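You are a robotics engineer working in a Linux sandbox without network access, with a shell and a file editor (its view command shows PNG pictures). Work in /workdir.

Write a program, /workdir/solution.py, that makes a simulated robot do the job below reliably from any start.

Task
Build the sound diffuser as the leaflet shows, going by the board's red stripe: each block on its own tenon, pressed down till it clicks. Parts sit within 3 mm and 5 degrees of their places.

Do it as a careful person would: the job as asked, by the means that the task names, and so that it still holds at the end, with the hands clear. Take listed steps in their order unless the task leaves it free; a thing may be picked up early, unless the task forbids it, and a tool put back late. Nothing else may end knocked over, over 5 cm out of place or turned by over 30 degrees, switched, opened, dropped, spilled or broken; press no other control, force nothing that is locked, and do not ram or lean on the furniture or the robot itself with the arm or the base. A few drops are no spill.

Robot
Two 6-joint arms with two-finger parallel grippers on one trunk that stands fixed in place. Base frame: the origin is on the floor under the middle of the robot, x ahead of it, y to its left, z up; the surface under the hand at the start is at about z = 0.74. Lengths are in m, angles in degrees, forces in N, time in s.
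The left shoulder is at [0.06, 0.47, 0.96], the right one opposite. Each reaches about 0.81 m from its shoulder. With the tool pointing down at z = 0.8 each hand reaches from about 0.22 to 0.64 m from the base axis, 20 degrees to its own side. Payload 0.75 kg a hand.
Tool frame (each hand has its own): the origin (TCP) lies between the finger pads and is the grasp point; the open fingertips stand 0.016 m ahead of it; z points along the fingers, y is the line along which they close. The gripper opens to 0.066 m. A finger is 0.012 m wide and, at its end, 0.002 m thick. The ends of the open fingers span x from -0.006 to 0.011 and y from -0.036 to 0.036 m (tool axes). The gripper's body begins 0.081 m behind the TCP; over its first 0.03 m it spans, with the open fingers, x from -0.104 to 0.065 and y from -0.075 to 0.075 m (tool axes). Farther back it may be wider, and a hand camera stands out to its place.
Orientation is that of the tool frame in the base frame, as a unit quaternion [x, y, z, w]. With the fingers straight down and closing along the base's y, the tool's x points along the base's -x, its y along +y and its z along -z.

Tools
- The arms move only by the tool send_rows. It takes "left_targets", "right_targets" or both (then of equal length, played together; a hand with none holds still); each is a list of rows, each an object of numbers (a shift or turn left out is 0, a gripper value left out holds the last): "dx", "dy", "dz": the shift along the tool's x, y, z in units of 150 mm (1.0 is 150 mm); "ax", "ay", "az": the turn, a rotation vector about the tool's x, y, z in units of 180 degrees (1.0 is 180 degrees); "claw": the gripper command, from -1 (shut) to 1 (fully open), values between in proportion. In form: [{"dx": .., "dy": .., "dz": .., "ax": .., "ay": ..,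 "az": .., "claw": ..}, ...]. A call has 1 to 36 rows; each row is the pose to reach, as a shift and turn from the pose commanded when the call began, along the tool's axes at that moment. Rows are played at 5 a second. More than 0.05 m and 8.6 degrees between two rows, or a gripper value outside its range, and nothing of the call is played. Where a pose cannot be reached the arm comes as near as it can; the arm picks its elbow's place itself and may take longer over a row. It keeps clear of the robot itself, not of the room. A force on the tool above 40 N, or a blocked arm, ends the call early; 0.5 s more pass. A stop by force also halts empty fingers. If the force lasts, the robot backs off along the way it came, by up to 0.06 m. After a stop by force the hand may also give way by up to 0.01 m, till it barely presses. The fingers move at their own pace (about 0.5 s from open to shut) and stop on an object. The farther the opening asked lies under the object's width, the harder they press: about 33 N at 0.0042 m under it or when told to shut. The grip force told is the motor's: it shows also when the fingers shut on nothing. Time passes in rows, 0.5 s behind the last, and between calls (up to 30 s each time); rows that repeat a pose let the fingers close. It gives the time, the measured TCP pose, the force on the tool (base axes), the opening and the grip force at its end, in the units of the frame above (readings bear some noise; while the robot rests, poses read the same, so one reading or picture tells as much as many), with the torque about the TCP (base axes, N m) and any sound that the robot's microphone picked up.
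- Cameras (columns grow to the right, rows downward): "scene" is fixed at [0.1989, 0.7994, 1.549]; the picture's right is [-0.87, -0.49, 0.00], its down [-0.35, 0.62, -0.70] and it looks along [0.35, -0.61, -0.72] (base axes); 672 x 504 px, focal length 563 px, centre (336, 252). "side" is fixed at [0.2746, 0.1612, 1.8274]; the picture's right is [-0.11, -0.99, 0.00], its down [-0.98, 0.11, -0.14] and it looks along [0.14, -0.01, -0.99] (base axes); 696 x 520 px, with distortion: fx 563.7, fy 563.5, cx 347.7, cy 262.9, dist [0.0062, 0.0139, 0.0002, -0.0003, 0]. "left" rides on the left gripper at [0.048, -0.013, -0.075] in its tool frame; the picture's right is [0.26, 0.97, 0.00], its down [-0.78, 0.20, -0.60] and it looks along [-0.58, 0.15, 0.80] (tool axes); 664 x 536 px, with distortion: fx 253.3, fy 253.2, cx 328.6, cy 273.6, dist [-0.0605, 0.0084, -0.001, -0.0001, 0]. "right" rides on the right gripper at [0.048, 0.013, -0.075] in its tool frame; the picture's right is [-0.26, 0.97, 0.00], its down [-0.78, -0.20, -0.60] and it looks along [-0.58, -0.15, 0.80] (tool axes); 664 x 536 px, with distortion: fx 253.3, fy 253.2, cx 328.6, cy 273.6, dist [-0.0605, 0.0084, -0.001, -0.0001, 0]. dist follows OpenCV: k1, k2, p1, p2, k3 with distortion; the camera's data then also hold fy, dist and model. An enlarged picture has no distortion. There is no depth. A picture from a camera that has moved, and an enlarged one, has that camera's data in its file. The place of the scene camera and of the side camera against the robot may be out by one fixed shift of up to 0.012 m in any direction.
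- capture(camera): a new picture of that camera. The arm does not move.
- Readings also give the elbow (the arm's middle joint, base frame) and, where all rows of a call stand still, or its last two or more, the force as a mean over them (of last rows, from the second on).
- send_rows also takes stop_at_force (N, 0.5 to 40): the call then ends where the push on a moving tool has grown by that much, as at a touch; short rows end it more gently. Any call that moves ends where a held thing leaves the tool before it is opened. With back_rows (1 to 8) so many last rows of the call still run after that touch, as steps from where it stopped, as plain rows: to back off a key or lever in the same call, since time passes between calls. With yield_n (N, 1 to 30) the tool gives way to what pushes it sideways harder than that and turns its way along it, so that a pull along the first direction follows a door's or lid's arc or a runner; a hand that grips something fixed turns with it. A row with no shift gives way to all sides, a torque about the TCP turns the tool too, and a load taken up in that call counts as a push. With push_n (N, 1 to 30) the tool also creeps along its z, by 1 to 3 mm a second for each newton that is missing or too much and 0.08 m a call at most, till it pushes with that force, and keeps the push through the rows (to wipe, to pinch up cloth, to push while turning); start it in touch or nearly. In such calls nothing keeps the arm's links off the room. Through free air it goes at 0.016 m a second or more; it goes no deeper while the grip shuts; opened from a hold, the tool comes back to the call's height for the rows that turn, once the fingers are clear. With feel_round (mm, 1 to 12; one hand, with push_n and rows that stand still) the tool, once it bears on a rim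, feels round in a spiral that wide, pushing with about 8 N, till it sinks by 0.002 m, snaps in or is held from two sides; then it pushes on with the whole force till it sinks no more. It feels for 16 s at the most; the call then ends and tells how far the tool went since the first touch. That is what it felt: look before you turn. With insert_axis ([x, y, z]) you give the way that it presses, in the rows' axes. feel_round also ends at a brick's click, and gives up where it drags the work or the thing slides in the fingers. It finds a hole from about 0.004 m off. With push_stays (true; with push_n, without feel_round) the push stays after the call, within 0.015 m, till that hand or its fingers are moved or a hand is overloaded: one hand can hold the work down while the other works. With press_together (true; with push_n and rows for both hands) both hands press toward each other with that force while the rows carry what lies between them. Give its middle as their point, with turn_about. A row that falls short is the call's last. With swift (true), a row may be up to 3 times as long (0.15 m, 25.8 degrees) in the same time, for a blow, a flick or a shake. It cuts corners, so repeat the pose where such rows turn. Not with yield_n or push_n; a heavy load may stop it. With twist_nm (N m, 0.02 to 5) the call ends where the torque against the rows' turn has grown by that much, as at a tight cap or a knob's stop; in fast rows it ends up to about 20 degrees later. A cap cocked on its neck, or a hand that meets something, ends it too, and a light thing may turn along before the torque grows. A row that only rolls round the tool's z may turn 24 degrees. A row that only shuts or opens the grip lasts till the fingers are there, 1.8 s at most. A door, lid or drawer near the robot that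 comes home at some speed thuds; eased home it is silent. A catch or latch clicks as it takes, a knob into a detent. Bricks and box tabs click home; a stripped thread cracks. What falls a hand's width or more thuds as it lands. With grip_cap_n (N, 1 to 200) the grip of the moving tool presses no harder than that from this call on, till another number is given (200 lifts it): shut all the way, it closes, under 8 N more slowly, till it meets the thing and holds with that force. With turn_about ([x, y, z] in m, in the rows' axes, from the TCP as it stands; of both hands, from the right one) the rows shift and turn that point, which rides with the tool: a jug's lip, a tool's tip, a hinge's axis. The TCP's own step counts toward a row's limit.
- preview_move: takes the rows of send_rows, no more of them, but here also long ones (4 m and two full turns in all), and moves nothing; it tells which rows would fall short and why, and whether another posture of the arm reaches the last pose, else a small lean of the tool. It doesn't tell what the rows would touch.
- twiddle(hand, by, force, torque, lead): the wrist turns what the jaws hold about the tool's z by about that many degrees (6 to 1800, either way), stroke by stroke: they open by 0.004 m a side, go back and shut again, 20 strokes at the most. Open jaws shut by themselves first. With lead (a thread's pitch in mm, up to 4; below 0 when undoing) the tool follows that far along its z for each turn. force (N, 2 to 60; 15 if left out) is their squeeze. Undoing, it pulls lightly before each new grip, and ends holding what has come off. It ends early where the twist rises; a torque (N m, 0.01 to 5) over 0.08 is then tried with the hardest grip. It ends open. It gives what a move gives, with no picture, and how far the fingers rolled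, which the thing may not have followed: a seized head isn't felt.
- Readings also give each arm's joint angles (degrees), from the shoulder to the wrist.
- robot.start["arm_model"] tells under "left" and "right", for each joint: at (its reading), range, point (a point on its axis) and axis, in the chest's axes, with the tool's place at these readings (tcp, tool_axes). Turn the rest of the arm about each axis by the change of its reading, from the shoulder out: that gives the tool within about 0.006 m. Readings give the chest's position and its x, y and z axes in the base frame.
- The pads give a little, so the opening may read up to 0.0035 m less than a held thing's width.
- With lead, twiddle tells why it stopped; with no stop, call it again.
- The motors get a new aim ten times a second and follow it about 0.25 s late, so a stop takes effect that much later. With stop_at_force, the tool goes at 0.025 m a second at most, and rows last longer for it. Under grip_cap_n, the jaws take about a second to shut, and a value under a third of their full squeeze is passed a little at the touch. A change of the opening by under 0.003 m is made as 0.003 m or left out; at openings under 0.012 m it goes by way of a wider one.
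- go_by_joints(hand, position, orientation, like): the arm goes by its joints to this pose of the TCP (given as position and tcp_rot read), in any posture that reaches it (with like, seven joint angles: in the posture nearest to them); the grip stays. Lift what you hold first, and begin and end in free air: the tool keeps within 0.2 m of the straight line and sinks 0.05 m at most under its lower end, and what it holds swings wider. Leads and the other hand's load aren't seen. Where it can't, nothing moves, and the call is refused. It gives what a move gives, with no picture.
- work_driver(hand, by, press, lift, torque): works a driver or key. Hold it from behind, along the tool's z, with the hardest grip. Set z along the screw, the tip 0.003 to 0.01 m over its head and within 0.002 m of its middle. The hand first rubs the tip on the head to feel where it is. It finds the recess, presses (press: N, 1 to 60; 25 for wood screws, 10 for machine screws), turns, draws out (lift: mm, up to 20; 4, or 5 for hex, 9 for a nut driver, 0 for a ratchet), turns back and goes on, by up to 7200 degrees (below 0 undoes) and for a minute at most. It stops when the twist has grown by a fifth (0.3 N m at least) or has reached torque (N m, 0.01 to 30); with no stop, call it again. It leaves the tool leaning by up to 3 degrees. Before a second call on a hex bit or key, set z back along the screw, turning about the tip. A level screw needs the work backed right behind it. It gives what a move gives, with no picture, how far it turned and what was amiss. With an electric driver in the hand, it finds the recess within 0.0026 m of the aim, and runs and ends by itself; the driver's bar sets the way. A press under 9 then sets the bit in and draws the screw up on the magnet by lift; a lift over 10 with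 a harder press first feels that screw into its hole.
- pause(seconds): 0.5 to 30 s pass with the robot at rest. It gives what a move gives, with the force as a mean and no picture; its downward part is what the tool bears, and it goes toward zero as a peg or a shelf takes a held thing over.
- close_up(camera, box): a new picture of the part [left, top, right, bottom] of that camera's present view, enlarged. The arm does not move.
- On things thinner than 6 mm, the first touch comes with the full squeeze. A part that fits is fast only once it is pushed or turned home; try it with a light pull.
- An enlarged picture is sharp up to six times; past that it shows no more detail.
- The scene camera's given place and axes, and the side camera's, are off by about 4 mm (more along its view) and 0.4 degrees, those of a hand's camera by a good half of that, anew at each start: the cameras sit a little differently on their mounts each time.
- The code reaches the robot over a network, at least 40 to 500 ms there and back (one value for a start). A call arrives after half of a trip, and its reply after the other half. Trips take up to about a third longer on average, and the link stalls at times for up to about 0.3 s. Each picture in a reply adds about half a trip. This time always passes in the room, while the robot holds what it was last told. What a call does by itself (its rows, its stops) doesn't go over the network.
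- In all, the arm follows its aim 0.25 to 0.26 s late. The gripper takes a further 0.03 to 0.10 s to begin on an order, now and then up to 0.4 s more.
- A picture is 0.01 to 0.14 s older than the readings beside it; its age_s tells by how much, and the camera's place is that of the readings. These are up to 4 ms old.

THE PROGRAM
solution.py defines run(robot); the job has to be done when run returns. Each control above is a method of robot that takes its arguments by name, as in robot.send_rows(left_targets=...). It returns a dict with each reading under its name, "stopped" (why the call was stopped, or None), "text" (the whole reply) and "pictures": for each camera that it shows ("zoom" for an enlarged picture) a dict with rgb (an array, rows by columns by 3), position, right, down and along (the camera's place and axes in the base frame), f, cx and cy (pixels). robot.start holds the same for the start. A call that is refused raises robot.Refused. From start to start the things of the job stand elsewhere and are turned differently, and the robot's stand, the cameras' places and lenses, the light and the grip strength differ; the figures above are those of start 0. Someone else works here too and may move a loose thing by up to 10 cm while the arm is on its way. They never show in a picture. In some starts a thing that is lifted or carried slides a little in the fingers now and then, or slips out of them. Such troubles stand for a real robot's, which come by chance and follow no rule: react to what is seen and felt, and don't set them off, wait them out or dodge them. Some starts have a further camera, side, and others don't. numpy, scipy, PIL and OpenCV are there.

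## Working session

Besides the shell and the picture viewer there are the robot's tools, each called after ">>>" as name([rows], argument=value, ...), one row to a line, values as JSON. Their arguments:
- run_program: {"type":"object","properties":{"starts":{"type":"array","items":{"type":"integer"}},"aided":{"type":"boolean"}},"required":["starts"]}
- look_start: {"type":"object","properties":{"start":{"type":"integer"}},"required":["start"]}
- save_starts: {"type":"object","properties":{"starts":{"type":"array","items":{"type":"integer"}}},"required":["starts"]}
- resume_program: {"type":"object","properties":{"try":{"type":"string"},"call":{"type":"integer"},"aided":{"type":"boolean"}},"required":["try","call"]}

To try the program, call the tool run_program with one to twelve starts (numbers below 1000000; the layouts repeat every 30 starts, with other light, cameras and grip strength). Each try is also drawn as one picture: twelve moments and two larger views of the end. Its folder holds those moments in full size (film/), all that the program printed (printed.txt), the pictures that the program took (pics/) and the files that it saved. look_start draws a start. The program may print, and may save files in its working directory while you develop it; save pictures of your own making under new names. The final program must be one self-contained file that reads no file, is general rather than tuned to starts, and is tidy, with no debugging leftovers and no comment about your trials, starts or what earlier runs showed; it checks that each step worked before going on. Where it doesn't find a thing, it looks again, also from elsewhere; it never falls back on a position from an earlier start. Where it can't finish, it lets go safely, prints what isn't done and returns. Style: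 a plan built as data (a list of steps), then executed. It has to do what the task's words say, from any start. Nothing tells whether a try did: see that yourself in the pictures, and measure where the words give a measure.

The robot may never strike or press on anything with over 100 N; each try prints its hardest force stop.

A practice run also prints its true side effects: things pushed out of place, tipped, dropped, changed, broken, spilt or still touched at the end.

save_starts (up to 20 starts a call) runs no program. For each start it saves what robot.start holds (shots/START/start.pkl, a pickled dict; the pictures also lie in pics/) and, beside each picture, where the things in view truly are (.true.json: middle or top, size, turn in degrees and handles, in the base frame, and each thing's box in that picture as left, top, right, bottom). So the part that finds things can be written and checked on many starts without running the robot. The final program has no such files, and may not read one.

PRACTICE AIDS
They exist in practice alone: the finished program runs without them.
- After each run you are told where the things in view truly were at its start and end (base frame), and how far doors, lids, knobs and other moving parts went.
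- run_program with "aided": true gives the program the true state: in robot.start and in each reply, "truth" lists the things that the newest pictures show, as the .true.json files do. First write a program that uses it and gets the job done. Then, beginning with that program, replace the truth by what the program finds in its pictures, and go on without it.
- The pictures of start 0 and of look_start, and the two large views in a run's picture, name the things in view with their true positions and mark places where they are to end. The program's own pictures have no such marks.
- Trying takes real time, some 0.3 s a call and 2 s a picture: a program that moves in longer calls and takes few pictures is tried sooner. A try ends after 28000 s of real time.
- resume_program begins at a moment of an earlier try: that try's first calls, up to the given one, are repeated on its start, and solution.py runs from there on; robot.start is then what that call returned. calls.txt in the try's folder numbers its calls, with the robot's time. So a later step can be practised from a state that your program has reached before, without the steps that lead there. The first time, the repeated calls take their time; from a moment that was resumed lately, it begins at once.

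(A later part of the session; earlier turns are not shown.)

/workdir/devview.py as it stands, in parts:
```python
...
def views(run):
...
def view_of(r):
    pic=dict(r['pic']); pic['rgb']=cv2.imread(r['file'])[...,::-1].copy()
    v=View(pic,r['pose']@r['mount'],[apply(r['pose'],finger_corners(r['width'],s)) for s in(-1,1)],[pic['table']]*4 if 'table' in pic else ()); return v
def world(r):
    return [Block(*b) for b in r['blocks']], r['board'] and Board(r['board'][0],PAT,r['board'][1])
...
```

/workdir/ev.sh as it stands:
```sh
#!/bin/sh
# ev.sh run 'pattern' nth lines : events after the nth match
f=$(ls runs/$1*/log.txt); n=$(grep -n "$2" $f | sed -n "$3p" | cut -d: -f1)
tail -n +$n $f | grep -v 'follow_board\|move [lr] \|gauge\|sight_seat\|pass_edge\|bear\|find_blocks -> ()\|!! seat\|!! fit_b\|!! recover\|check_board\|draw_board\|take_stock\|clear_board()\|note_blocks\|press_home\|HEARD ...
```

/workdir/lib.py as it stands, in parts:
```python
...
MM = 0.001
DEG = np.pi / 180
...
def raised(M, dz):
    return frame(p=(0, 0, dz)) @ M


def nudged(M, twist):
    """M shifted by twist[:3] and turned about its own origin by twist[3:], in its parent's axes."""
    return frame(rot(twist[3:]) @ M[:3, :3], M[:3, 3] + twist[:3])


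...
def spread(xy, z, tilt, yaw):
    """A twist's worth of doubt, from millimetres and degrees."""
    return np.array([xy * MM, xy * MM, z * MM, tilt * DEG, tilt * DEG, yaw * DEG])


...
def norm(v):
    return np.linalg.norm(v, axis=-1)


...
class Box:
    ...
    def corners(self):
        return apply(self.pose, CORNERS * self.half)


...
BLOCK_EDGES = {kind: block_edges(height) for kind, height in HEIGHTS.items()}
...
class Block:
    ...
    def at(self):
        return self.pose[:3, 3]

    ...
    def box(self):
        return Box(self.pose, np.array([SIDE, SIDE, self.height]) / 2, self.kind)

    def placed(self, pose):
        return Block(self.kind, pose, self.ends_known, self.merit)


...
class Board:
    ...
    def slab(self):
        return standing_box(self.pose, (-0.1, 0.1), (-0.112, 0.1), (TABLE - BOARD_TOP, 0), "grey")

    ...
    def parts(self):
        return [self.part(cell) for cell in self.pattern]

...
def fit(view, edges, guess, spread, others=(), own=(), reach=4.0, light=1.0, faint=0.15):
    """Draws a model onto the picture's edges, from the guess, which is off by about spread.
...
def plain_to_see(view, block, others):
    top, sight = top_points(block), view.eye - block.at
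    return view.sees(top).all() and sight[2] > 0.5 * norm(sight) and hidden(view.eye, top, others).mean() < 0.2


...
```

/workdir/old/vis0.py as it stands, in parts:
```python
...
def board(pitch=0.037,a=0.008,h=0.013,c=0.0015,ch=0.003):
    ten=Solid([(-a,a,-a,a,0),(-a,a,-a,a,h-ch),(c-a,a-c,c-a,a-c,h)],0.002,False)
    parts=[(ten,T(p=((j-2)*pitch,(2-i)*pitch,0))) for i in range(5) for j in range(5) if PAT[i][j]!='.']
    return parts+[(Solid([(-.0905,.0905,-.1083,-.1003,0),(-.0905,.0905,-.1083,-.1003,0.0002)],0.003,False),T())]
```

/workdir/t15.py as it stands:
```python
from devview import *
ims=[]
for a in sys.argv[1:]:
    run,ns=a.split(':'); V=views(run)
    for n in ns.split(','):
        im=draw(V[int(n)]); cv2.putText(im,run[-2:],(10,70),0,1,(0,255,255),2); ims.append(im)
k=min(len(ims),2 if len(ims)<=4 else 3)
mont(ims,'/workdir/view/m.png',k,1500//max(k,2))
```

```bash
cd /workdir && cat src/40_view.py src/50_board.py src/52_leaflet.py
```

```text
# ---------------------------------------------------------------- pictures


def ramp(x, zero, one):
    return np.clip((x - zero) / (one - zero), 0, 1)


def tones(rgb):
    """Log brightness, warmth (red against blue) and greenness of each pixel."""
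    mix = np.array([[1 / 3, 1 / 3, 1 / 3], [1, 0, -1], [-0.5, 1, -0.5]])
    return cv2.transform(cv2.log(cv2.GaussianBlur(rgb.astype(np.float32), (0, 0), 0.7) + 12), mix)


COLOURS = {
    "table": lambda light, warm, green: ramp(abs(warm + 0.1 * np.minimum(light, 0)), 0.13, 0.06) * ramp(light, -0.9, -0.7) * ramp(light, 0.4, 0.25),
    "grey": lambda light, warm, green: ramp(abs(warm), 0.24, 0.16) * ramp(abs(green), 0.1, 0.05) * ramp(light, -0.95, -0.6),
    "red": lambda light, warm, green: ramp(warm, 0.45, 0.7) * ramp(green, -0.15, -0.3),
    "wood": lambda light, warm, green: ramp(warm, 0.22, 0.38) * ramp(green, -0.06, 0.0),
    "cream": lambda light, warm, green: ramp(warm, 0.16, 0.24) * ramp(warm + 0.1 * light, 0.56, 0.47) * ramp(light, -0.7, -0.4),
    "teal": lambda light, warm, green: ramp(green - 0.2 * warm, 0.04, 0.12),
    "orange": lambda light, warm, green: ramp(warm - 2 * green, 0.5, 0.7) * ramp(green, -0.3, -0.2),
    "black": lambda light, warm, green: ramp(light + 1.5 * np.maximum(warm - 0.14, 0), -0.05, -0.3) * ramp(green - 0.2 * warm, 0.1, 0.04),
}


def sample(image, pixels, outside=None):
    """The image's values at these pixels, which may come in any shape."""
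    flat = pixels.reshape(-1, 2).astype(np.float32)
    rows = np.vstack([flat, np.zeros((-len(flat) % 256 or 256, 2), np.float32)]).reshape(-1, 256, 2)
    border = cv2.BORDER_REPLICATE if outside is None else cv2.BORDER_CONSTANT
    values = cv2.remap(image, rows, None, cv2.INTER_LINEAR, borderMode=border, borderValue=outside or 0)
    return values.reshape(-1, *image.shape[2:])[: len(flat)].reshape(*pixels.shape[:-1], *image.shape[2:])


def entry(eye, points, box, grown=0.0):
    """The share of the way from the eye to each point at which the box is met, or infinity."""
    R, half = box.pose[:3, :3], box.half + grown
    start, rays = (eye - box.pose[:3, 3]) @ R, (points - eye) @ R + 1e-12
    a, b = (-half - start) / rays, (half - start) / rays
    near, far = np.moveaxis(np.minimum(a, b), -1, 0), np.moveaxis(np.maximum(a, b), -1, 0)
    enter = np.maximum(np.maximum(near[0], near[1]), np.maximum(near[2], 0))
    return np.where(enter < np.minimum(np.minimum(far[0], far[1]), far[2]), enter, np.inf)


def hidden(eye, points, boxes, grown=0.0):
    """Which of the points lie behind one of the boxes."""
    return np.any([np.zeros(len(points), bool), *(entry(eye, points, box, grown) < 1 for box in boxes)], axis=0)


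class View:
    """An undistorted picture with its camera's pose, its colours taken relative to the table's."""

    def __init__(self, picture, pose=None, covers=(), earlier=()):
        rgb, self.f = picture["rgb"], picture["f"]
        self.centre = np.array([picture["cx"], picture["cy"]]) - 0.5
        if "dist" in picture:
            K = np.array([[self.f, 0, self.centre[0]], [0, self.f, self.centre[1]], [0, 0, 1]])
            lens = K.copy()
            lens[1, 1] = picture["fy"]
            rgb = cv2.undistort(rgb, lens, np.array(picture["dist"]), None, K)
        self.rgb = rgb
        self.pose = camera_pose(picture) if pose is None else pose
        self.whole = np.pad(np.ones(np.subtract(rgb.shape[:2], 6), np.float32), 3)
        self.clear = self.whole.copy()
        for points in covers:
            self.cover(self.clear, points, 0, 7)
        self.tone = tones(rgb)
        self.table = self.table_tone(earlier)
        self.tone -= self.table
        self.likenesses = {}

    @property
    def eye(self):
        return self.pose[:3, 3]

    def between_fingers(self, mount):
        """The same picture in tool axes, for what the fingers hold and so do not hide."""
        view = copy.copy(self)
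        view.pose, view.clear = mount, self.whole
        return view

    def pixels(self, points):
        C = apply(inv(self.pose), points)
        return C[..., :2] / np.maximum(C[..., 2:], 4 * MM) * self.f + self.centre

    def on_level(self, pixels, z):
        rays = np.concatenate([(pixels - self.centre) / self.f, np.ones_like(pixels[..., :1])], -1) @ self.pose[:3, :3].T
        return self.eye + rays * (z - self.eye[2]) / np.minimum(rays[..., 2:], -1e-3)

    def cover(self, image, points, value, rim=0):
        hull = cv2.convexHull(np.round(self.pixels(points) * 4).astype(np.int32))
        cv2.fillConvexPoly(image, hull, value, shift=2)
        if rim:
            cv2.polylines(image, [hull], True, value, rim, shift=2)

    def sees(self, points):
        return sample(self.clear, self.pixels(points), 0) > 0.99

    def table_tone(self, earlier):
        """The commonest bright, nearly grey tone where the table should be; earlier are this camera's past ones."""
        pixels = np.argwhere(self.clear[::6, ::6])[:, ::-1] * 6.0
        ground = self.on_level(pixels, TABLE)[:, :2]
        inside = np.all((ground > WORKSPACE[0]) & (ground < WORKSPACE[1]), axis=1)
        tone = sample(self.tone, pixels[inside] if inside.sum() > 200 else pixels)
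        usual, leeway = (np.median(earlier, axis=0), (0.6, 0.08, 0.04)) if len(earlier) > 3 else ((4.9, -0.1, 0), (1, 0.35, 0.12))
        grey = tone[np.all(abs(tone - usual) < leeway, axis=1)]
        if len(grey) < 100:
            return np.float32(usual)
        return np.float32([np.percentile(grey[:, 0], 65), np.percentile(grey[:, 1], 40), np.median(grey[:, 2])])

    def likeness(self, name):
        """From 0 to 1 for each pixel: how well it suits the named colour."""
        if name not in self.likenesses:
            self.likenesses[name] = COLOURS[name](*cv2.split(self.tone)) * self.clear
        return self.likenesses[name]

    def rectified(self, image, plane, step, size):
        """The image as laid on the plane's x and y, size pixels square round its origin."""
        C = (inv(self.pose) @ plane)[:3]
        K = np.array([[self.f, 0, self.centre[0]], [0, self.f, self.centre[1]], [0, 0, 1]])
        H = K @ np.c_[C[:, 0] * step, C[:, 1] * step, C[:, 3] - (C[:, 0] + C[:, 1]) * step * (size // 2)]
        return cv2.warpPerspective(image, H, (size, size), flags=cv2.INTER_LINEAR | cv2.WARP_INVERSE_MAP)


# ---------------------------------------------------------------- fitting models to edges

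EDGE_WEIGHTS = np.array([1.0, 2.0, 2.5], np.float32)


@dataclass
class Fit:
    pose: np.ndarray
    information: np.ndarray  # about a nudge of the pose
    support: float  # the share of the edges in view that were found
    seen: float  # their length in pixels


def edges_in_view(view, edges, pose, own, others):
    """The edge rows that the camera should see, and their points in the model's frame."""
    point, along, one, other, extra = edges.transpose(1, 0, 2)
    sight = apply(inv(pose), view.eye) - point
    sight /= norm(sight)[:, None]
    a, b = (sight * one).sum(1), (sight * other).sum(1)
    outline = a * b < 0
    out = np.where(outline[:, None], np.cross(along, sight), one + other)
    out *= (np.sign((out * (one + other)).sum(1)) / (norm(out) + 1e-9))[:, None]
    point = point + out * extra[:, :1]
    keep = np.flatnonzero(outline | ((np.minimum(a, b) > 0.12) & (extra[:, 1] > 0)))
    keep = keep[view.sees(apply(pose, point[keep]))]
    keep = keep[~hidden(view.eye, apply(pose, point[keep]), others, 1.5 * MM)]
    eye = apply(inv(pose), view.eye)
    lifted = point[keep] + sight[keep] * 4 * MM + out[keep] * 0.5 * MM
    keep = keep[~hidden(eye, lifted, own, -0.3 * MM)]
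    return edges[keep], point[keep]


def fit(view, edges, guess, spread, others=(), own=(), reach=4.0, light=1.0, faint=0.15):
    """Draws a model onto the picture's edges, from the guess, which is off by about spread.

    others are boxes that may hide it, own its own boxes in its frame; reach is the search width in pixels.
    """
    pose, stiffness = guess, np.diag(np.array(spread, float) ** -2)
    widths = [*np.geomspace(reach, 0.8, int(3 + 2 * np.log2(reach))), 0.8]
    for turn, width in enumerate(widths):
        if turn % 3 == 0:
            rows, points = edges_in_view(view, edges, pose, own, others)
            if len(rows) < 8:
                return Fit(guess, np.zeros((6, 6)), 0.0, 0.0)
        P = apply(pose, points)
        pixels = view.pixels(P)
        step = view.pixels(P + rows[:, 1] @ pose[:3, :3].T * rows[:, 4, 2:]) - pixels
        normal = step[:, ::-1] * (1, -1) / (norm(step)[:, None] + 1e-9)
        offsets = np.arange(-int(2.5 * width) - 4, int(2.5 * width) + 5)
        profile = sample(view.tone, pixels[:, None] + offsets[:, None] * normal[:, None])
        edge = norm((profile[:, 2:] - profile[:, :-2]) * EDGE_WEIGHTS * (light, 1, 1))
        before, middle, after = edge[:, :-2], edge[:, 1:-1], edge[:, 2:]
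        peak = (middle >= after) & (middle > before)
        place = np.where(peak, offsets[2:-2] + 0.5 * (before - after) / np.minimum(before - 2 * middle + after, -1e-9), 0)
        vote = peak * middle**2 / (middle**2 + faint**2) * np.exp(-0.5 * (place / width) ** 2)
        total = vote.sum(1)
        miss, length = (vote * place).sum(1) / (total + 1e-9), np.minimum(norm(step), 4)
        weight = total / (total + 0.2) * length / 3 / max(1.0, width / 2) ** 2
        C = apply(inv(view.pose), P)
        slope = np.c_[normal, -(normal * C[:, :2]).sum(1) / C[:, 2]] * view.f / C[:, 2:] @ view.pose[:3, :3].T
        J = np.c_[slope, np.cross(P - pose[:3, 3], slope)]
        information = J.T @ (J * weight[:, None])
        pose = nudged(pose, np.linalg.solve(information + stiffness, J.T @ (weight * miss) + stiffness @ gap(guess, pose)))
    return Fit(pose, information, float(np.minimum(total, 1) @ length / length.sum()), float(length.sum()))


def fit_to_all(views, edges, guess, doubt, others, reach):
    """The same for several pictures at once."""
    fits, stiffness = [fit(view, edges, guess, doubt, others, reach=reach, faint=0.1) for view in views], np.diag(doubt**-2)
    information, seen = sum(found.information for found in fits), sum(found.seen for found in fits)
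    step = np.linalg.solve(information + stiffness, sum((found.information + stiffness) @ gap(found.pose, guess) for found in fits))
    return Fit(nudged(guess, step), information, sum(found.support * found.seen for found in fits) / (seen + 1e-9), seen)


# ---------------------------------------------------------------- finding the board


def level_grid(z, step, area=WORKSPACE):
    x, y = np.meshgrid(*(np.arange(a, b, step) for a, b in area.T), indexing="ij")
    return np.dstack([x, y, np.full_like(x, z)])


def search_board(view, board):
    """The board's rough pose anywhere on the table, and how well the picture's colours bear it out."""
    step, border = 4 * MM, 40
    marks = [("red", STRIPE_MIDDLE + (x, 0, 0), 1.0) for x in np.linspace(-0.08, 0.08, 7)]
    for cell in CELLS:
        if cell in board.filled:
            marks.append((board.pattern[cell], board.spot(cell, HEIGHTS[board.pattern[cell]]), 1.0))
        else:
            marks.append(("wood", board.spot(cell, TENON_HEIGHT), 1.0 if cell in board.pattern else -1.0))
        if max(cell) < 4 and not board.filled:
            marks.append(("wood", board.spot(np.add(cell, 0.5), TENON_HEIGHT), -1.0))
    maps = {}
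    for name, z in {(name, p[2]) for name, p, _ in marks}:
        likeness = sample(view.likeness(name), view.pixels(level_grid(BOARD_TOP + z, step)), 0)
        if name == "red":
            likeness = cv2.dilate(likeness, np.ones((3, 3)))
        maps[name, z] = np.pad(cv2.GaussianBlur(likeness, (0, 0), 0.8), border)
    rows, columns = np.subtract(maps["red", 0].shape, 2 * border)
    best = (-np.inf, None)
    for yaw in np.arange(-180, 180, 4) * DEG:
        score = np.zeros((rows, columns), np.float32)
        for name, p, weight in marks:
            i, j = np.round((rot_z(yaw) @ p)[:2] / step).astype(int) + border
            score += weight * maps[name, p[2]][i : i + rows, j : j + columns]
        if score.max() > best[0]:
            xy = WORKSPACE[0] + step * np.array(np.unravel_index(score.argmax(), score.shape))
            best = (score.max(), frame(rot_z(yaw), (*xy, BOARD_TOP)))
    return best[1], best[0] / sum(weight for _, _, weight in marks if weight > 0)


def fit_board(view, board, guess, doubt, others=(), reach=4.0):
    own = Board(np.eye(4), board.pattern, board.filled).parts()
    return fit(view, board.edges(), guess, doubt, others, own, reach, light=1.0 if board.filled else 0.3)


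# ---------------------------------------------------------------- calibrating an arm


def level(M, z):
    return frame(rot_z(yaw_of(M)), (M[0, 3], M[1, 3], z))


def calibrate(sights, board_pose):
    """Sets the joint offsets and camera mounts of the arms so that their sights of the board agree.

    A sight is (arm, joint readings, the camera pose assumed for it, its Fit). Returns the board's pose and the misfit.
    """
    arms = list(dict.fromkeys(sight[0] for sight in sights))
    doubt = np.r_[np.array([0.6, 0.8, 0.8, 2, 2, 2]) * DEG, [2 * MM] * 3, [0.25 * DEG] * 3]
    doubt = np.r_[0.05, 0.05, 10 * DEG, np.tile(doubt, len(arms))]
    measured = []
    for arm, q, camera, found in sights:
        L = lever(found.pose[:3, 3] - camera[:3, 3])
        noise = np.linalg.inv(found.information + np.eye(6)) + L @ np.diag(spread(0.4, 0.4, 0.1, 0.1) ** 2) @ L.T
        measured.append((arm, q, inv(camera) @ found.pose, np.linalg.inv(np.linalg.cholesky(noise))))

    def adopt(x):
        for arm, values in zip(arms, (x * doubt)[3:].reshape(-1, 12)):
            arm.offsets, arm.mount = values[:6], nudged(arm.mount_as_told, values[6:])
        return nudged(board_pose, np.r_[x[:2] * doubt[:2], 0, 0, 0, x[2] * doubt[2]])

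    def misses(x):
        pose = adopt(x)
        return np.concatenate([x] + [W @ gap(arm.links.pose(q + arm.offsets) @ arm.mount @ Z, pose) for arm, q, Z, W in measured])

    x = np.zeros(len(doubt))
    for _ in range(3):
        here = misses(x)
        J = np.array([misses(x + 1e-4 * unit) - here for unit in np.eye(len(x))]).T / 1e-4
        x -= np.linalg.lstsq(J, here, rcond=None)[0]
    return adopt(x), float(np.sqrt(np.mean(misses(x)[len(x) :] ** 2)))


# ---------------------------------------------------------------- reading the leaflet

PRINT_TONES = {  # light, warmth and greenness against the paper's
    None: (-0.65, 0.0, 0.0),
    "cream": (-0.29, 0.27, 0.06),
    "teal": (-0.72, -0.43, 0.2),
    "orange": (-0.63, 0.79, -0.04),
    "black": (-1.02, 0.0, 0.0),
}


def squares_on_paper(view):
    """The corners of each dark four-sided patch that bright paper surrounds."""
    light, warm, _ = cv2.split(view.tone)
    for paper_level in (-0.1, 0.0, 0.1, 0.2, 0.35, 0.5):
        inked = ((light < paper_level) | (abs(warm - 0.15) > 0.18)).astype(np.uint8)
        inked = cv2.morphologyEx(inked, cv2.MORPH_OPEN, np.ones((5, 5), np.uint8))
        for outline in cv2.findContours(inked, cv2.RETR_LIST, cv2.CHAIN_APPROX_NONE)[0]:
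            if not 1000 < -cv2.contourArea(outline, True) < 40000:
                continue
            hull = cv2.convexHull(outline)
            corners = cv2.approxPolyDP(hull, 0.04 * cv2.arcLength(hull, True), True)[:, 0]
            points, lines = outline[:, 0].astype(np.float32), []
            for a, b in zip(corners, np.roll(corners, -1, 0)):
                along, across = np.array([b - a, (b - a)[::-1] * (1, -1)]) @ (points - a).T / norm(b - a) ** 2
                side = points[(abs(along - 0.5) < 0.38) & (abs(across) < 0.15)]
                if len(side) > 5:
                    dx, dy, x, y = cv2.fitLine(side, cv2.DIST_HUBER, 0, 0.01, 0.01)[:, 0]
                    lines.append(np.cross((x, y, 1), (dx, dy, 0)))
            if len(lines) == len(corners) == 4:
                meets = np.cross(np.roll(lines, 1, 0), lines)
                yield meets[:, :2] / (meets[:, 2:] + 1e-9)


def read_leaflet(view):
    """The pattern in the leaflet's view from above, or None where the picture does not show it plainly."""
    outline = np.float32([(-100, 100), (100, 100), (100, -112), (-100, -112)]) * MM
    patch = np.array(list(itertools.product((-7 * MM, 0, 7 * MM), repeat=2)))
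    cells = np.array([Board.spot(cell)[:2] + patch for cell in CELLS])
    stripe = STRIPE_MIDDLE[:2] + np.linspace((-0.08, 0), (0.08, 0), 9)[:, None] + patch[3:6] / 2
    margin = np.linspace(outline, np.roll(outline, -1, 0), 8) * 1.1
    palette = np.array(list(PRINT_TONES.values()))
    best = (0.12, None)
    for corners, quarter in itertools.product(squares_on_paper(view), range(4)):
        H = cv2.getPerspectiveTransform(outline, np.roll(corners, quarter, 0).astype(np.float32))
        paper, red, inks = (sample(view.tone, cv2.perspectiveTransform(p, H)) for p in (margin, stripe, cells))
        paper = np.median(paper, axis=(0, 1))
        if (red - paper)[..., 2].min(1).max() > -0.05:
            continue
        inks = (inks - paper) / max(np.ptp(np.percentile(inks[..., 1], [8, 92])) / 1.22, 0.5)
        for _ in range(3):  # takes out the shade that the print lies in
            misses = norm(inks[:, :, None] - palette).mean(1)
            inks -= np.median(inks.mean(1) - palette[misses.argmin(1)], axis=0)
        kinds = [list(PRINT_TONES)[i] for i in misses.argmin(1)]
        nearest, second = np.sort(misses).T[:2]
        if np.all(nearest < 0.55 * second) and set(kinds) >= set(HEIGHTS) and nearest.mean() < best[0]:
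            best = (nearest.mean(), {cell: kind for cell, kind in zip(CELLS, kinds) if kind})
    return best[1]
```

```bash
cd /workdir && ./ev.sh 032_start69 DROPPED 3 70 170
```

```text
    DROPPED cream [[343.1, 351.8, 816.3] y-163.8 t149.5]
    !! put_down INJECTED drop
   !! clear_board INJECTED drop
 recover() #384
     find_blocks -> (<cream [0.335, 0.419, 0.752] tilt0 m0.97 e0>) 
 fit_block((3, 3)) #393
  pick(<cream [0.335, 0.419, 0.752] tilt0 m0.99 e1>, <G left skew0 cost0.1>) #393
 fit_block((4, 2)) #418
  peer_at_ends(<cream [0.496, 0.391, 0.762] tilt90 m0.47 e0>) #418
  make_room((<cream [0.494, 0.39, 0.762] tilt90 m0.42 e1>)) #424
   pick(<orange [0.522, 0.426, 0.78] tilt0 m0.91 e1>, <G left skew0 cost0.0>) #424
   put_down(left, [[520.0, 290.0, 776.0] y-15.0 t0.0]) #433
   make_room -> True 
 recover() #439
   scrutinise([0.523, 0.288, 0.77]) #446
     find_stray -> (<cream [0.511, 0.122, 0.935] tilt71 m0.56 e0>, 0.01054)
   scrutinise([0.352, 0.219, 0.762]) #452
     find_stray -> (<cream [0.52, 0.397, 0.785] tilt40 m0.29 e0>, 0.03545)
     find_blocks -> (<cream [0.494, 0.394, 0.763] tilt90 m0.43 e0>) 
 fit_block((4, 2)) #472
  peer_at_ends(<cream [0.495, 0.391, 0.762] tilt90 m0.48 e0>) #472
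   plan_move -> (<G left skew0 cost0.2>, [[340.0, 450.0, 757.5] y0.0 t90.0]) 
  pick(<cream [0.493, 0.391, 0.762] tilt90 m0.49 e1>, <G left skew0 cost0.2>) #478
   !! pick the cream block is not where it was
 recover() #483
     find_blocks -> (<cream [0.494, 0.393, 0.762] tilt90 m0.53 e0>) 
 fit_block((4, 2)) #490
  peer_at_ends(<cream [0.495, 0.391, 0.762] tilt90 m0.58 e0>) #490
   plan_move -> (<G left skew0 cost1.3>, [[340.0, 410.0, 757.5] y0.0 t90.0]) 
  pick(<cream [0.494, 0.391, 0.762] tilt90 m0.53 e1>, <G left skew0 cost1.3>) #496
   !! pick the cream block is not where it was
 recover() #499
     find_blocks -> (<cream [0.494, 0.393, 0.762] tilt90 m0.51 e0>) 
 fit_block((4, 2)) #506
  peer_at_ends(<cream [0.495, 0.391, 0.762] tilt90 m0.52 e0>) #506
   plan_move -> (<G left skew0 cost3.2>, [[340.0, 450.0, 757.5] y0.0 t90.0]) 
  pick(<cream [0.494, 0.391, 0.762] tilt90 m0.48 e1>, <G left skew0 cost3.2>) #512
   !! pick the cream block is not where it was
 recover() #517
     find_blocks -> (<cream [0.494, 0.393, 0.762] tilt90 m0.57 e0>) 
 fit_block((4, 2)) #524
  peer_at_ends(<cream [0.495, 0.391, 0.762] tilt90 m0.54 e0>) #524
   plan_move -> (<G left skew0 cost4.3>, [[340.0, 410.0, 757.5] y0.0 t90.0]) 
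  pick(<cream [0.494, 0.391, 0.762] tilt90 m0.52 e1>, <G left skew0 cost4.3>) #530
   !! pick the cream block is not where it was
 recover() #533
     find_blocks -> (<cream [0.494, 0.393, 0.762] tilt90 m0.55 e0>) 
 fit_block((4, 2)) #540
  peer_at_ends(<cream [0.495, 0.391, 0.762] tilt90 m0.54 e0>) #540
   plan_move -> (<G left skew0 cost6.2>, [[340.0, 450.0, 757.5] y0.0 t90.0]) 
  pick(<cream [0.493, 0.391, 0.762] tilt90 m0.50 e1>, <G left skew0 cost6.2>) #546
   !! pick the cream block is not where it was
 recover() #551
     find_blocks -> (<cream [0.494, 0.393, 0.762] tilt90 m0.56 e0>) 
 fit_block((4, 2)) #558
  peer_at_ends(<cream [0.495, 0.391, 0.762] tilt90 m0.57 e0>) #558
   plan_move -> (<G left skew0 cost7.3>, [[340.0, 410.0, 757.5] y0.0 t90.0]) 
  pick(<cream [0.493, 0.391, 0.762] tilt90 m0.51 e1>, <G left skew0 cost7.3>) #564
   !! pick the cream block is not where it was
 recover() #567
     find_blocks -> (<cream [0.494, 0.393, 0.762] tilt90 m0.56 e0>) 
 fit_block((4, 2)) #574
  peer_at_ends(<cream [0.495, 0.391, 0.762] tilt90 m0.52 e0>) #574
   plan_move -> (<G left skew0 cost9.2>, [[340.0, 450.0, 757.5] y0.0 t90.0]) 
  pick(<cream [0.493, 0.391, 0.762] tilt90 m0.50 e1>, <G left skew0 cost9.2>) #580
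   !! pick the cream block is not where it was
 END 587 calls 982.7 s; real 995
```

```bash
cd /workdir && ./ev.sh 032_start69 'fit_block((4, 2))' 1 400 200 | head -5; grep -n "note_blocks ->" runs/032_start69/log.txt | sed -n '/v41[0-9]\|v42[0-9]\|v47[0-9]\|v48[0-9]/p' | cut -c1-100; grep -n "DROPPED" runs/032_start69/log.txt
```

```text
 fit_block((4, 2)) #418
  peer_at_ends(<cream [0.496, 0.391, 0.762] tilt90 m0.47 e0>) #418
  make_room((<cream [0.494, 0.39, 0.762] tilt90 m0.42 e1>)) #424
   pick(<orange [0.522, 0.426, 0.78] tilt0 m0.91 e1>, <G left skew0 cost0.0>) #424
   put_down(left, [[520.0, 290.0, 776.0] y-15.0 t0.0]) #433
629:    note_blocks -> v420 cream1 teal4 orange5 black5 
632:    note_blocks -> v422 cream1 teal4 orange5 black5 
635:    note_blocks -> v424 cream1 teal4 orange5 black5 
641:     note_blocks -> v427 cream0 teal4 orange5 black5 
705:    note_blocks -> v470 cream1 teal4 orange5 black5 
712:     note_blocks -> v472 cream1 teal4 orange5 black5 
717:    note_blocks -> v474 cream1 teal4 orange5 black5 
720:    note_blocks -> v476 cream1 teal4 orange5 black5 
723:    note_blocks -> v478 cream1 teal4 orange5 black5 
729:    note_blocks -> v481 cream1 teal4 orange5 black5 
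739:    note_blocks -> v486 cream0 teal4 orange5 black5 
743:    note_blocks -> v488 cream1 teal4 orange5 black5 
231:   DROPPED cream [[488.6, 381.1, 862.0] y173.2 t175.1]
529:   DROPPED cream [[380.5, 263.2, 823.0] y103.7 t179.9]
568:    DROPPED cream [[343.1, 351.8, 816.3] y-163.8 t149.5]
```

```bash
cd /workdir && python3 t15.py 032_start69:420,422,478,481
```

```text
(no output)
```

View /workdir/view/m.png

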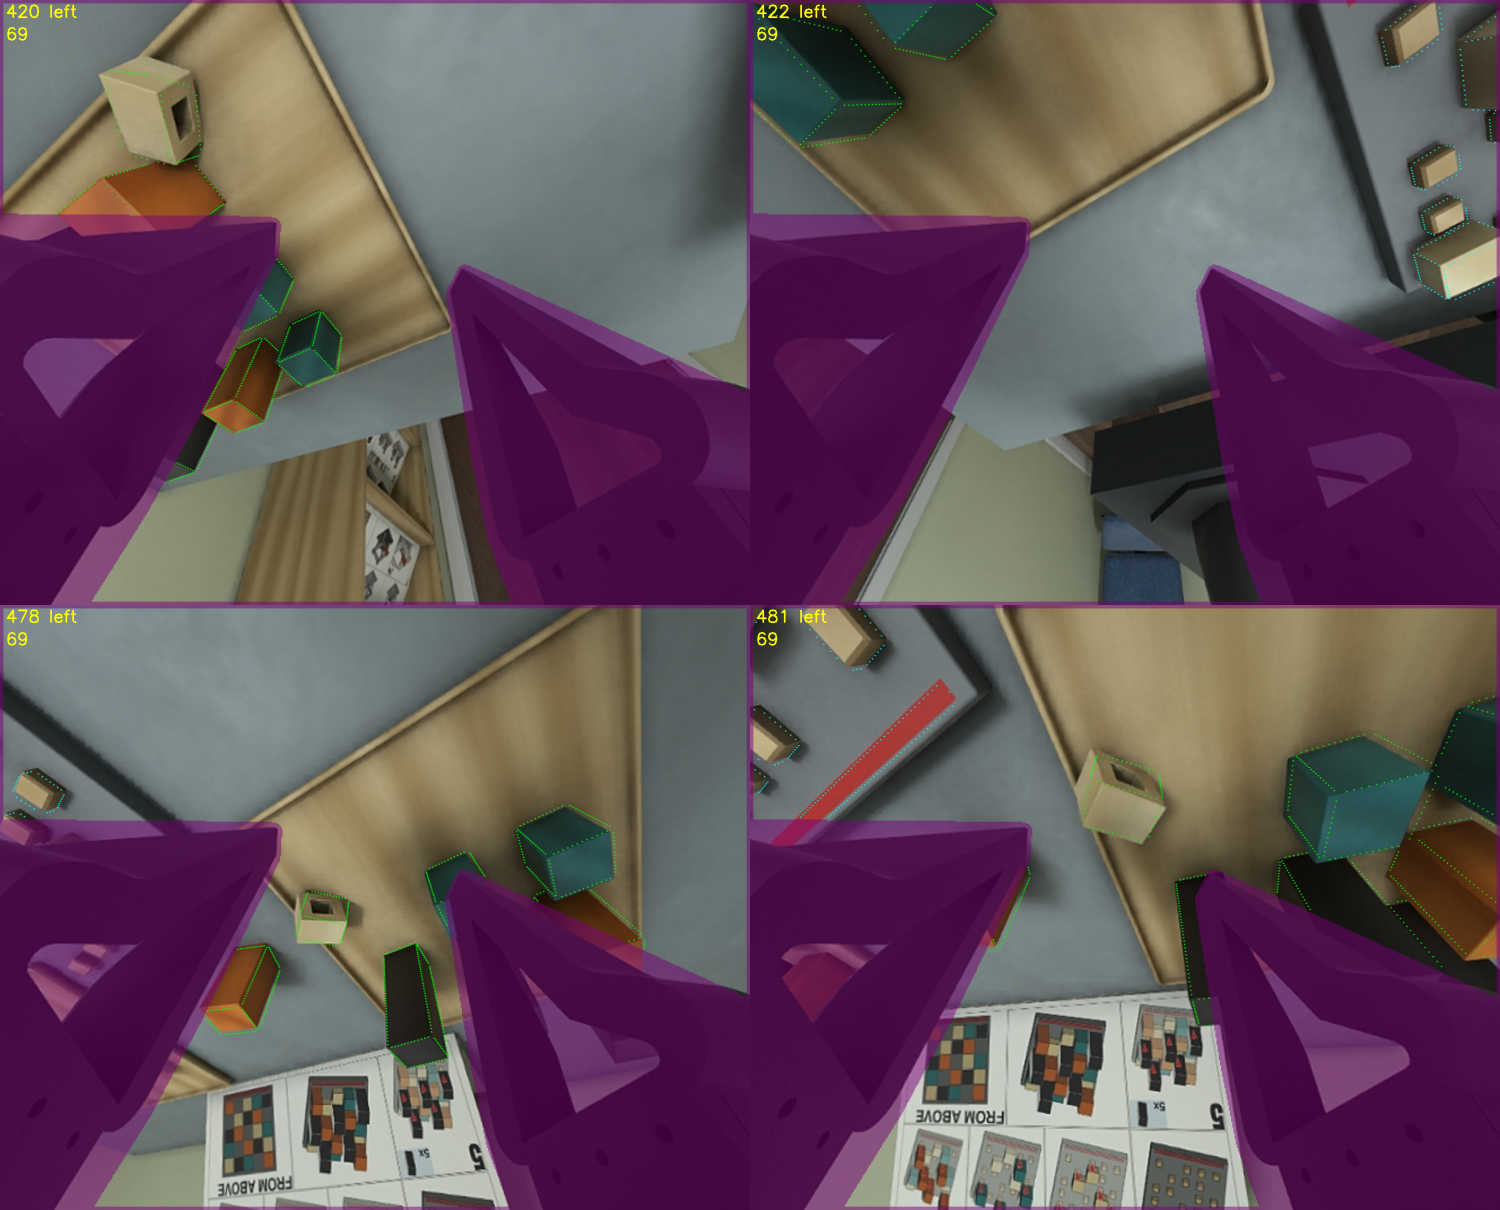

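```bash
cd /workdir && cat devview.py; cat t9.py | head -30; cat edit.py
```

```text
exec(open('/workdir/offline.py').read())
import os
def views(run):
    d=glob.glob(f'/workdir/runs/{run}*')[0]; out={}
    with open(d+'/views.pkl','rb') as f:
        while True:
            try: r=pickle.load(f)
            except EOFError: break
            out[r['n']]=r
    files=sorted([f for f in glob.glob(d+'/pics/*.png') if f.endswith(('left.png','right.png')) and not os.path.basename(f).startswith('000')],key=lambda f:int(os.path.basename(f).split('_')[0]))
    for r,f in zip(out.values(),files): r['file']=f; assert r['side'] in f
    return out
def view_of(r):
    pic=dict(r['pic']); pic['rgb']=cv2.imread(r['file'])[...,::-1].copy()
    v=View(pic,r['pose']@r['mount'],[apply(r['pose'],finger_corners(r['width'],s)) for s in(-1,1)],[pic['table']]*4 if 'table' in pic else ()); return v
def world(r):
    return [Block(*b) for b in r['blocks']], r['board'] and Board(r['board'][0],PAT,r['board'][1])
def draw(r,k=2):
    v=view_of(r); im=canvas(v,k); bs,board=world(r)
    for b in bs: dots(im,v,BLOCK_EDGES[b.kind],b.pose,(),[o.box() for o in bs if o is not b],(0,255,0),k)
    if board: dots(im,v,board.edges(),board.pose,Board(np.eye(4),PAT,board.filled).parts(),(),(255,255,0),k)
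    if r['held']: dots(im,v,BLOCK_EDGES[r['held'][0]],r['pose']@r['held'][1],(),(),(0,0,255),k)
    cv2.putText(im,f"{r['n']} {r['side']}",(10,30),0,1,(0,255,255),2)
    return im
if __name__=='__main__' and len(sys.argv)>2:
    V=views(sys.argv[1]); ns=[int(a) for a in sys.argv[2:]]
    mont([draw(V[n])[:800] for n in ns],'/workdir/view/m.png',min(len(ns),2 if len(ns)<=4 else 3),660 if len(ns)<=4 else 440)
import sys,os; sys.path.insert(0,'/workdir'); os.chdir('/tmp')
exec(open('/workdir/solution.py').read())
def relief_pic(j,k=2):
    h=j.relief().widened[0]; im=cv2.applyColorMap(np.clip((h-TABLE)*2000,0,255).astype(np.uint8),cv2.COLORMAP_JET)[::-1,::-1]
    return cv2.resize(im[40:320,80:620],None,fx=k,fy=k,interpolation=cv2.INTER_NEAREST)
if __name__=='__main__':
    j=_load(sys.argv[1],None)
    cv2.imwrite('/workdir/view/m.png',relief_pic(j))
    for b in j.blocks:
        if b.kind=='teal':
            print(_fmt(b), b.pose)
            rel=j.relief(b)
            gs=[g for a in j.arms.values() for g in grasps_on(b,a,rel,61*DEG)]
            for g in gs: print(_fmt(g), g.hold[2,:3], lean_of(g.tool_at(b.pose))/DEG)
            print(plan_move(b,j.arms,rel))
class Src:
    def __init__(s,name):
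        import glob; s.p=glob.glob(f'/workdir/src/{name}*')[0] if name[0].isdigit() else name; s.s=open(s.p).read()
    def __enter__(s): return s
    def __exit__(s,t,*a):
        if t is None: open(s.p,'w').write(s.s)
    def rep(s,a,b):
        assert s.s.count(a)==1,(s.s.count(a),a); s.s=s.s.replace(a,b)
    def swap(s,a,b,new):
        i=s.s.index(a); j=s.s.index(b,i) if b else len(s.s); s.s=s.s[:i]+new+s.s[j:]
```

```bash
cd /workdir && cat > t17.py <<'E'
from devview import *
import time
def propped(block):
    for axis, sign in itertools.product(np.argsort(abs(block.pose[2,:3]))[:2], (-1, 1)):
        for ang in (12,25):
            turn = sign*ang*DEG*block.pose[:3,axis]
            pose = nudged(block.pose, np.r_[0,0,0,turn])
            yield raised(pose, block.box().corners()[:,2].min()-block.placed(pose).box().corners()[:,2].min())
V=views('032_start69')
for n in (420,472,474,478,481):
    r=V[n]; v=view_of(r); bs,board=world(r)
    for b in bs:
        if b.kind=='cream':
            others=[o.box() for o in bs if o is not b]
            f=fit(v,BLOCK_EDGES['cream'],b.pose,spread(4,1.5,.4,5),others,reach=5,faint=.1)
            print(n,'flat',round(f.support,2),f.pose[:3,3].round(4))
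            t=time.time()
            for g in propped(b):
                f=fit(v,BLOCK_EDGES['cream'],g,spread(4,3,5,5),others,reach=5,faint=.1)
                print('   ',round(f.support,2),f.pose[:3,3].round(4),f.pose[2,:3].round(2))
            print(time.time()-t)
E
python3 t17.py
```

```text
420 flat 0.41 [0.49 0.39 0.76]
    0.34 [0.5  0.39 0.76] [-0.98 -0.15 -0.1 ]
    0.24 [0.49 0.39 0.77] [-0.93 -0.37 -0.03]
    0.76 [0.49 0.39 0.77] [-0.96  0.28 -0.01]
    0.44 [0.49 0.39 0.77] [-0.94  0.34 -0.02]
    0.32 [0.49 0.39 0.77] [-1.    0.02  0.02]
    0.22 [0.5  0.39 0.76] [-0.89  0.09  0.44]
    0.34 [0.5  0.39 0.76] [-0.99  0.07 -0.1 ]
    0.36 [0.49 0.39 0.77] [-0.92  0.07 -0.39]
0.054422855377197266
472 flat 0.59 [0.5  0.39 0.76]
    0.71 [0.5  0.39 0.76] [-0.97  0.23  0.  ]
    0.7 [0.49 0.39 0.76] [-0.97  0.23  0.02]
    0.7 [0.5  0.39 0.76] [-0.97  0.23 -0.09]
    0.66 [0.49 0.39 0.76] [-0.95  0.21 -0.22]
    0.57 [0.49 0.39 0.76] [-1.   -0.03 -0.06]
    0.46 [0.49 0.39 0.77] [-0.98 -0.17 -0.08]
    0.71 [0.49 0.39 0.76] [-0.97  0.25 -0.05]
    0.7 [0.49 0.39 0.77] [-0.96  0.27 -0.06]
0.04354715347290039
474 flat 0.42 [0.49 0.39 0.76]
    0.44 [0.49 0.39 0.76] [-1.    0.03  0.02]
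    0.23 [0.5  0.39 0.76] [-0.86  0.13  0.49]
    0.31 [0.49 0.39 0.76] [-0.97  0.   -0.25]
    0.28 [0.49 0.39 0.77] [-0.93 -0.02 -0.37]
    0.41 [0.49 0.39 0.77] [-1.   -0.01  0.01]
    0.27 [0.5  0.39 0.77] [-0.93 -0.36 -0.1 ]
    0.78 [0.49 0.39 0.77] [-0.96  0.28 -0.01]
    0.47 [0.49 0.39 0.76] [-0.93  0.36 -0.08]
0.04570579528808594
478 flat 0.62 [0.49 0.39 0.76]
    0.62 [0.49 0.39 0.77] [-1.   -0.04  0.01]
    0.43 [0.5  0.39 0.77] [-0.98 -0.13 -0.13]
    0.76 [0.49 0.39 0.77] [-0.96  0.28 -0.01]
    0.78 [0.49 0.39 0.77] [-0.96  0.28 -0.01]
    0.67 [0.49 0.39 0.77] [-0.99  0.14  0.01]
    0.41 [0.49 0.39 0.76] [-0.86  0.12  0.49]
    0.62 [0.49 0.39 0.77] [-0.98  0.21 -0.03]
    0.49 [0.49 0.39 0.77] [-0.91  0.14 -0.38]
0.0446012020111084
481 flat 0.46 [0.49 0.39 0.76]
    0.51 [0.49 0.39 0.76] [ 1.    0.06 -0.01]
    0.22 [0.5  0.39 0.76] [ 0.95  0.12 -0.28]
    0.4 [0.49 0.39 0.77] [0.98 0.02 0.17]
    0.35 [0.49 0.39 0.78] [0.93 0.16 0.33]
    0.73 [0.49 0.39 0.77] [0.96 0.27 0.01]
    0.51 [0.49 0.39 0.76] [0.95 0.31 0.07]
    0.32 [0.49 0.39 0.76] [ 0.94 -0.32  0.08]
    0.29 [0.49 0.39 0.77] [ 0.92 -0.39  0.09]
0.0417788028717041
```

```bash
cd /workdir && cat > t17.py <<'E'
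from devview import *
import time
def propped(block):
    for axis, sign in itertools.product(np.argsort(abs(block.pose[2,:3]))[:2], (-1, 1)):
            turn = sign*15*DEG*block.pose[:3,axis]
            pose = nudged(block.pose, np.r_[0,0,0,turn])
            yield raised(pose, block.box().corners()[:,2].min()-block.placed(pose).box().corners()[:,2].min())
tot=0;low=0
for run in sys.argv[1:]:
  V=views(run)
  for n in list(V)[::2]:
    r=V[n]; bs,board=world(r)
    if not bs: continue
    v=view_of(r)
    for b in bs:
        others=[o.box() for o in bs if o is not b]+([board.slab(),*board.parts()] if board else [])
        if norm(b.at-v.eye)>0.4 or not plain_to_see(v,b,others): continue
        others=[o for o in others if norm(o.pose[:3,3]-b.at)<.2]
        reach = np.clip(2.5 * MM * v.f / norm(v.eye - b.at), 3, 7)
        f=fit(v,BLOCK_EDGES[b.kind],b.pose,spread(4,1.5,.4,5),others,reach=reach,faint=.1); tot+=1
        if f.support>.65: continue
        low+=1
        g=max((fit(v,BLOCK_EDGES[b.kind],g,spread(4,3,5,5),others,reach=reach,faint=.1) for g in propped(b)),key=lambda f:f.support)
        if g.support>max(.68,f.support+.12):
            print(run,n,b.kind,b.at.round(3),'flat %.2f slant %.2f'%(f.support,g.support),'angle %.0f'%(np.arccos(abs(g.pose[2,:3]).max())/DEG),'was %.0f'%(np.arccos(min(1,abs(b.pose[2,:3]).max()))/DEG),'d%.2f'%norm(b.at-v.eye))
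print(tot,low)
E
python3 t17.py 032_start60 032_start61 032_start63 > /tmp/a.txt & python3 t17.py 032_start69 032_start64 032_start65 > /tmp/b.txt; wait; cat /tmp/a.txt /tmp/b.txt
```

```text
032_start60 491 teal [ 0.26 -0.03  0.76] flat 0.46 slant 0.81 angle 1 was 0 d0.17
032_start61 106 teal [ 0.54 -0.07  0.77] flat 0.65 slant 0.79 angle 4 was 0 d0.32
032_start61 160 teal [ 0.54 -0.07  0.77] flat 0.65 slant 0.80 angle 4 was 0 d0.32
032_start61 181 cream [0.47 0.33 0.76] flat 0.58 slant 0.73 angle 8 was 0 d0.37
254 17
032_start69 181 cream [0.49 0.39 0.76] flat 0.49 slant 0.73 angle 14 was 0 d0.40
032_start69 185 cream [0.49 0.39 0.76] flat 0.58 slant 0.85 angle 14 was 0 d0.37
032_start69 197 cream [0.49 0.39 0.76] flat 0.45 slant 0.78 angle 15 was 0 d0.32
032_start69 209 cream [0.49 0.39 0.76] flat 0.57 slant 0.77 angle 11 was 0 d0.36
032_start69 223 cream [0.49 0.39 0.76] flat 0.48 slant 0.78 angle 15 was 0 d0.34
032_start69 242 cream [0.5  0.39 0.76] flat 0.56 slant 0.78 angle 14 was 0 d0.40
032_start69 246 cream [0.49 0.39 0.76] flat 0.55 slant 0.77 angle 15 was 0 d0.40
032_start69 251 cream [0.5  0.39 0.76] flat 0.21 slant 0.77 angle 16 was 0 d0.15
032_start69 327 cream [0.5  0.39 0.76] flat 0.48 slant 0.74 angle 14 was 0 d0.40
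032_start69 331 cream [0.5  0.39 0.76] flat 0.57 slant 0.75 angle 14 was 0 d0.40
032_start69 365 cream [0.5  0.39 0.76] flat 0.52 slant 0.79 angle 14 was 0 d0.40
032_start69 369 cream [0.49 0.39 0.76] flat 0.48 slant 0.71 angle 14 was 0 d0.38
032_start69 396 cream [0.5  0.39 0.76] flat 0.29 slant 0.76 angle 16 was 0 d0.25
032_start69 478 cream [0.49 0.39 0.76] flat 0.62 slant 0.75 angle 16 was 0 d0.24
032_start69 483 cream [0.49 0.39 0.76] flat 0.40 slant 0.79 angle 17 was 0 d0.13
032_start69 496 cream [0.49 0.39 0.76] flat 0.63 slant 0.76 angle 16 was 0 d0.24
032_start69 506 cream [0.49 0.39 0.76] flat 0.56 slant 0.72 angle 15 was 0 d0.40
032_start69 515 cream [0.49 0.39 0.76] flat 0.47 slant 0.73 angle 16 was 0 d0.16
032_start69 524 cream [0.49 0.39 0.76] flat 0.56 slant 0.74 angle 15 was 0 d0.40
032_start69 546 cream [0.49 0.39 0.76] flat 0.61 slant 0.75 angle 16 was 0 d0.24
032_start69 551 cream [0.49 0.39 0.76] flat 0.40 slant 0.80 angle 17 was 0 d0.13
032_start69 564 cream [0.49 0.39 0.76] flat 0.61 slant 0.83 angle 15 was 0 d0.24
032_start69 574 cream [0.49 0.39 0.76] flat 0.54 slant 0.78 angle 15 was 0 d0.40
032_start69 583 cream [0.49 0.39 0.76] flat 0.47 slant 0.73 angle 16 was 0 d0.16
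032_start64 205 cream [0.43 0.34 0.76] flat 0.45 slant 0.70 angle 18 was 0 d0.13
032_start64 215 cream [0.43 0.33 0.76] flat 0.49 slant 0.70 angle 17 was 0 d0.17
032_start65 368 teal [ 0.3  -0.19  0.76] flat 0.59 slant 0.84 angle 6 was 0 d0.13
381 42
```

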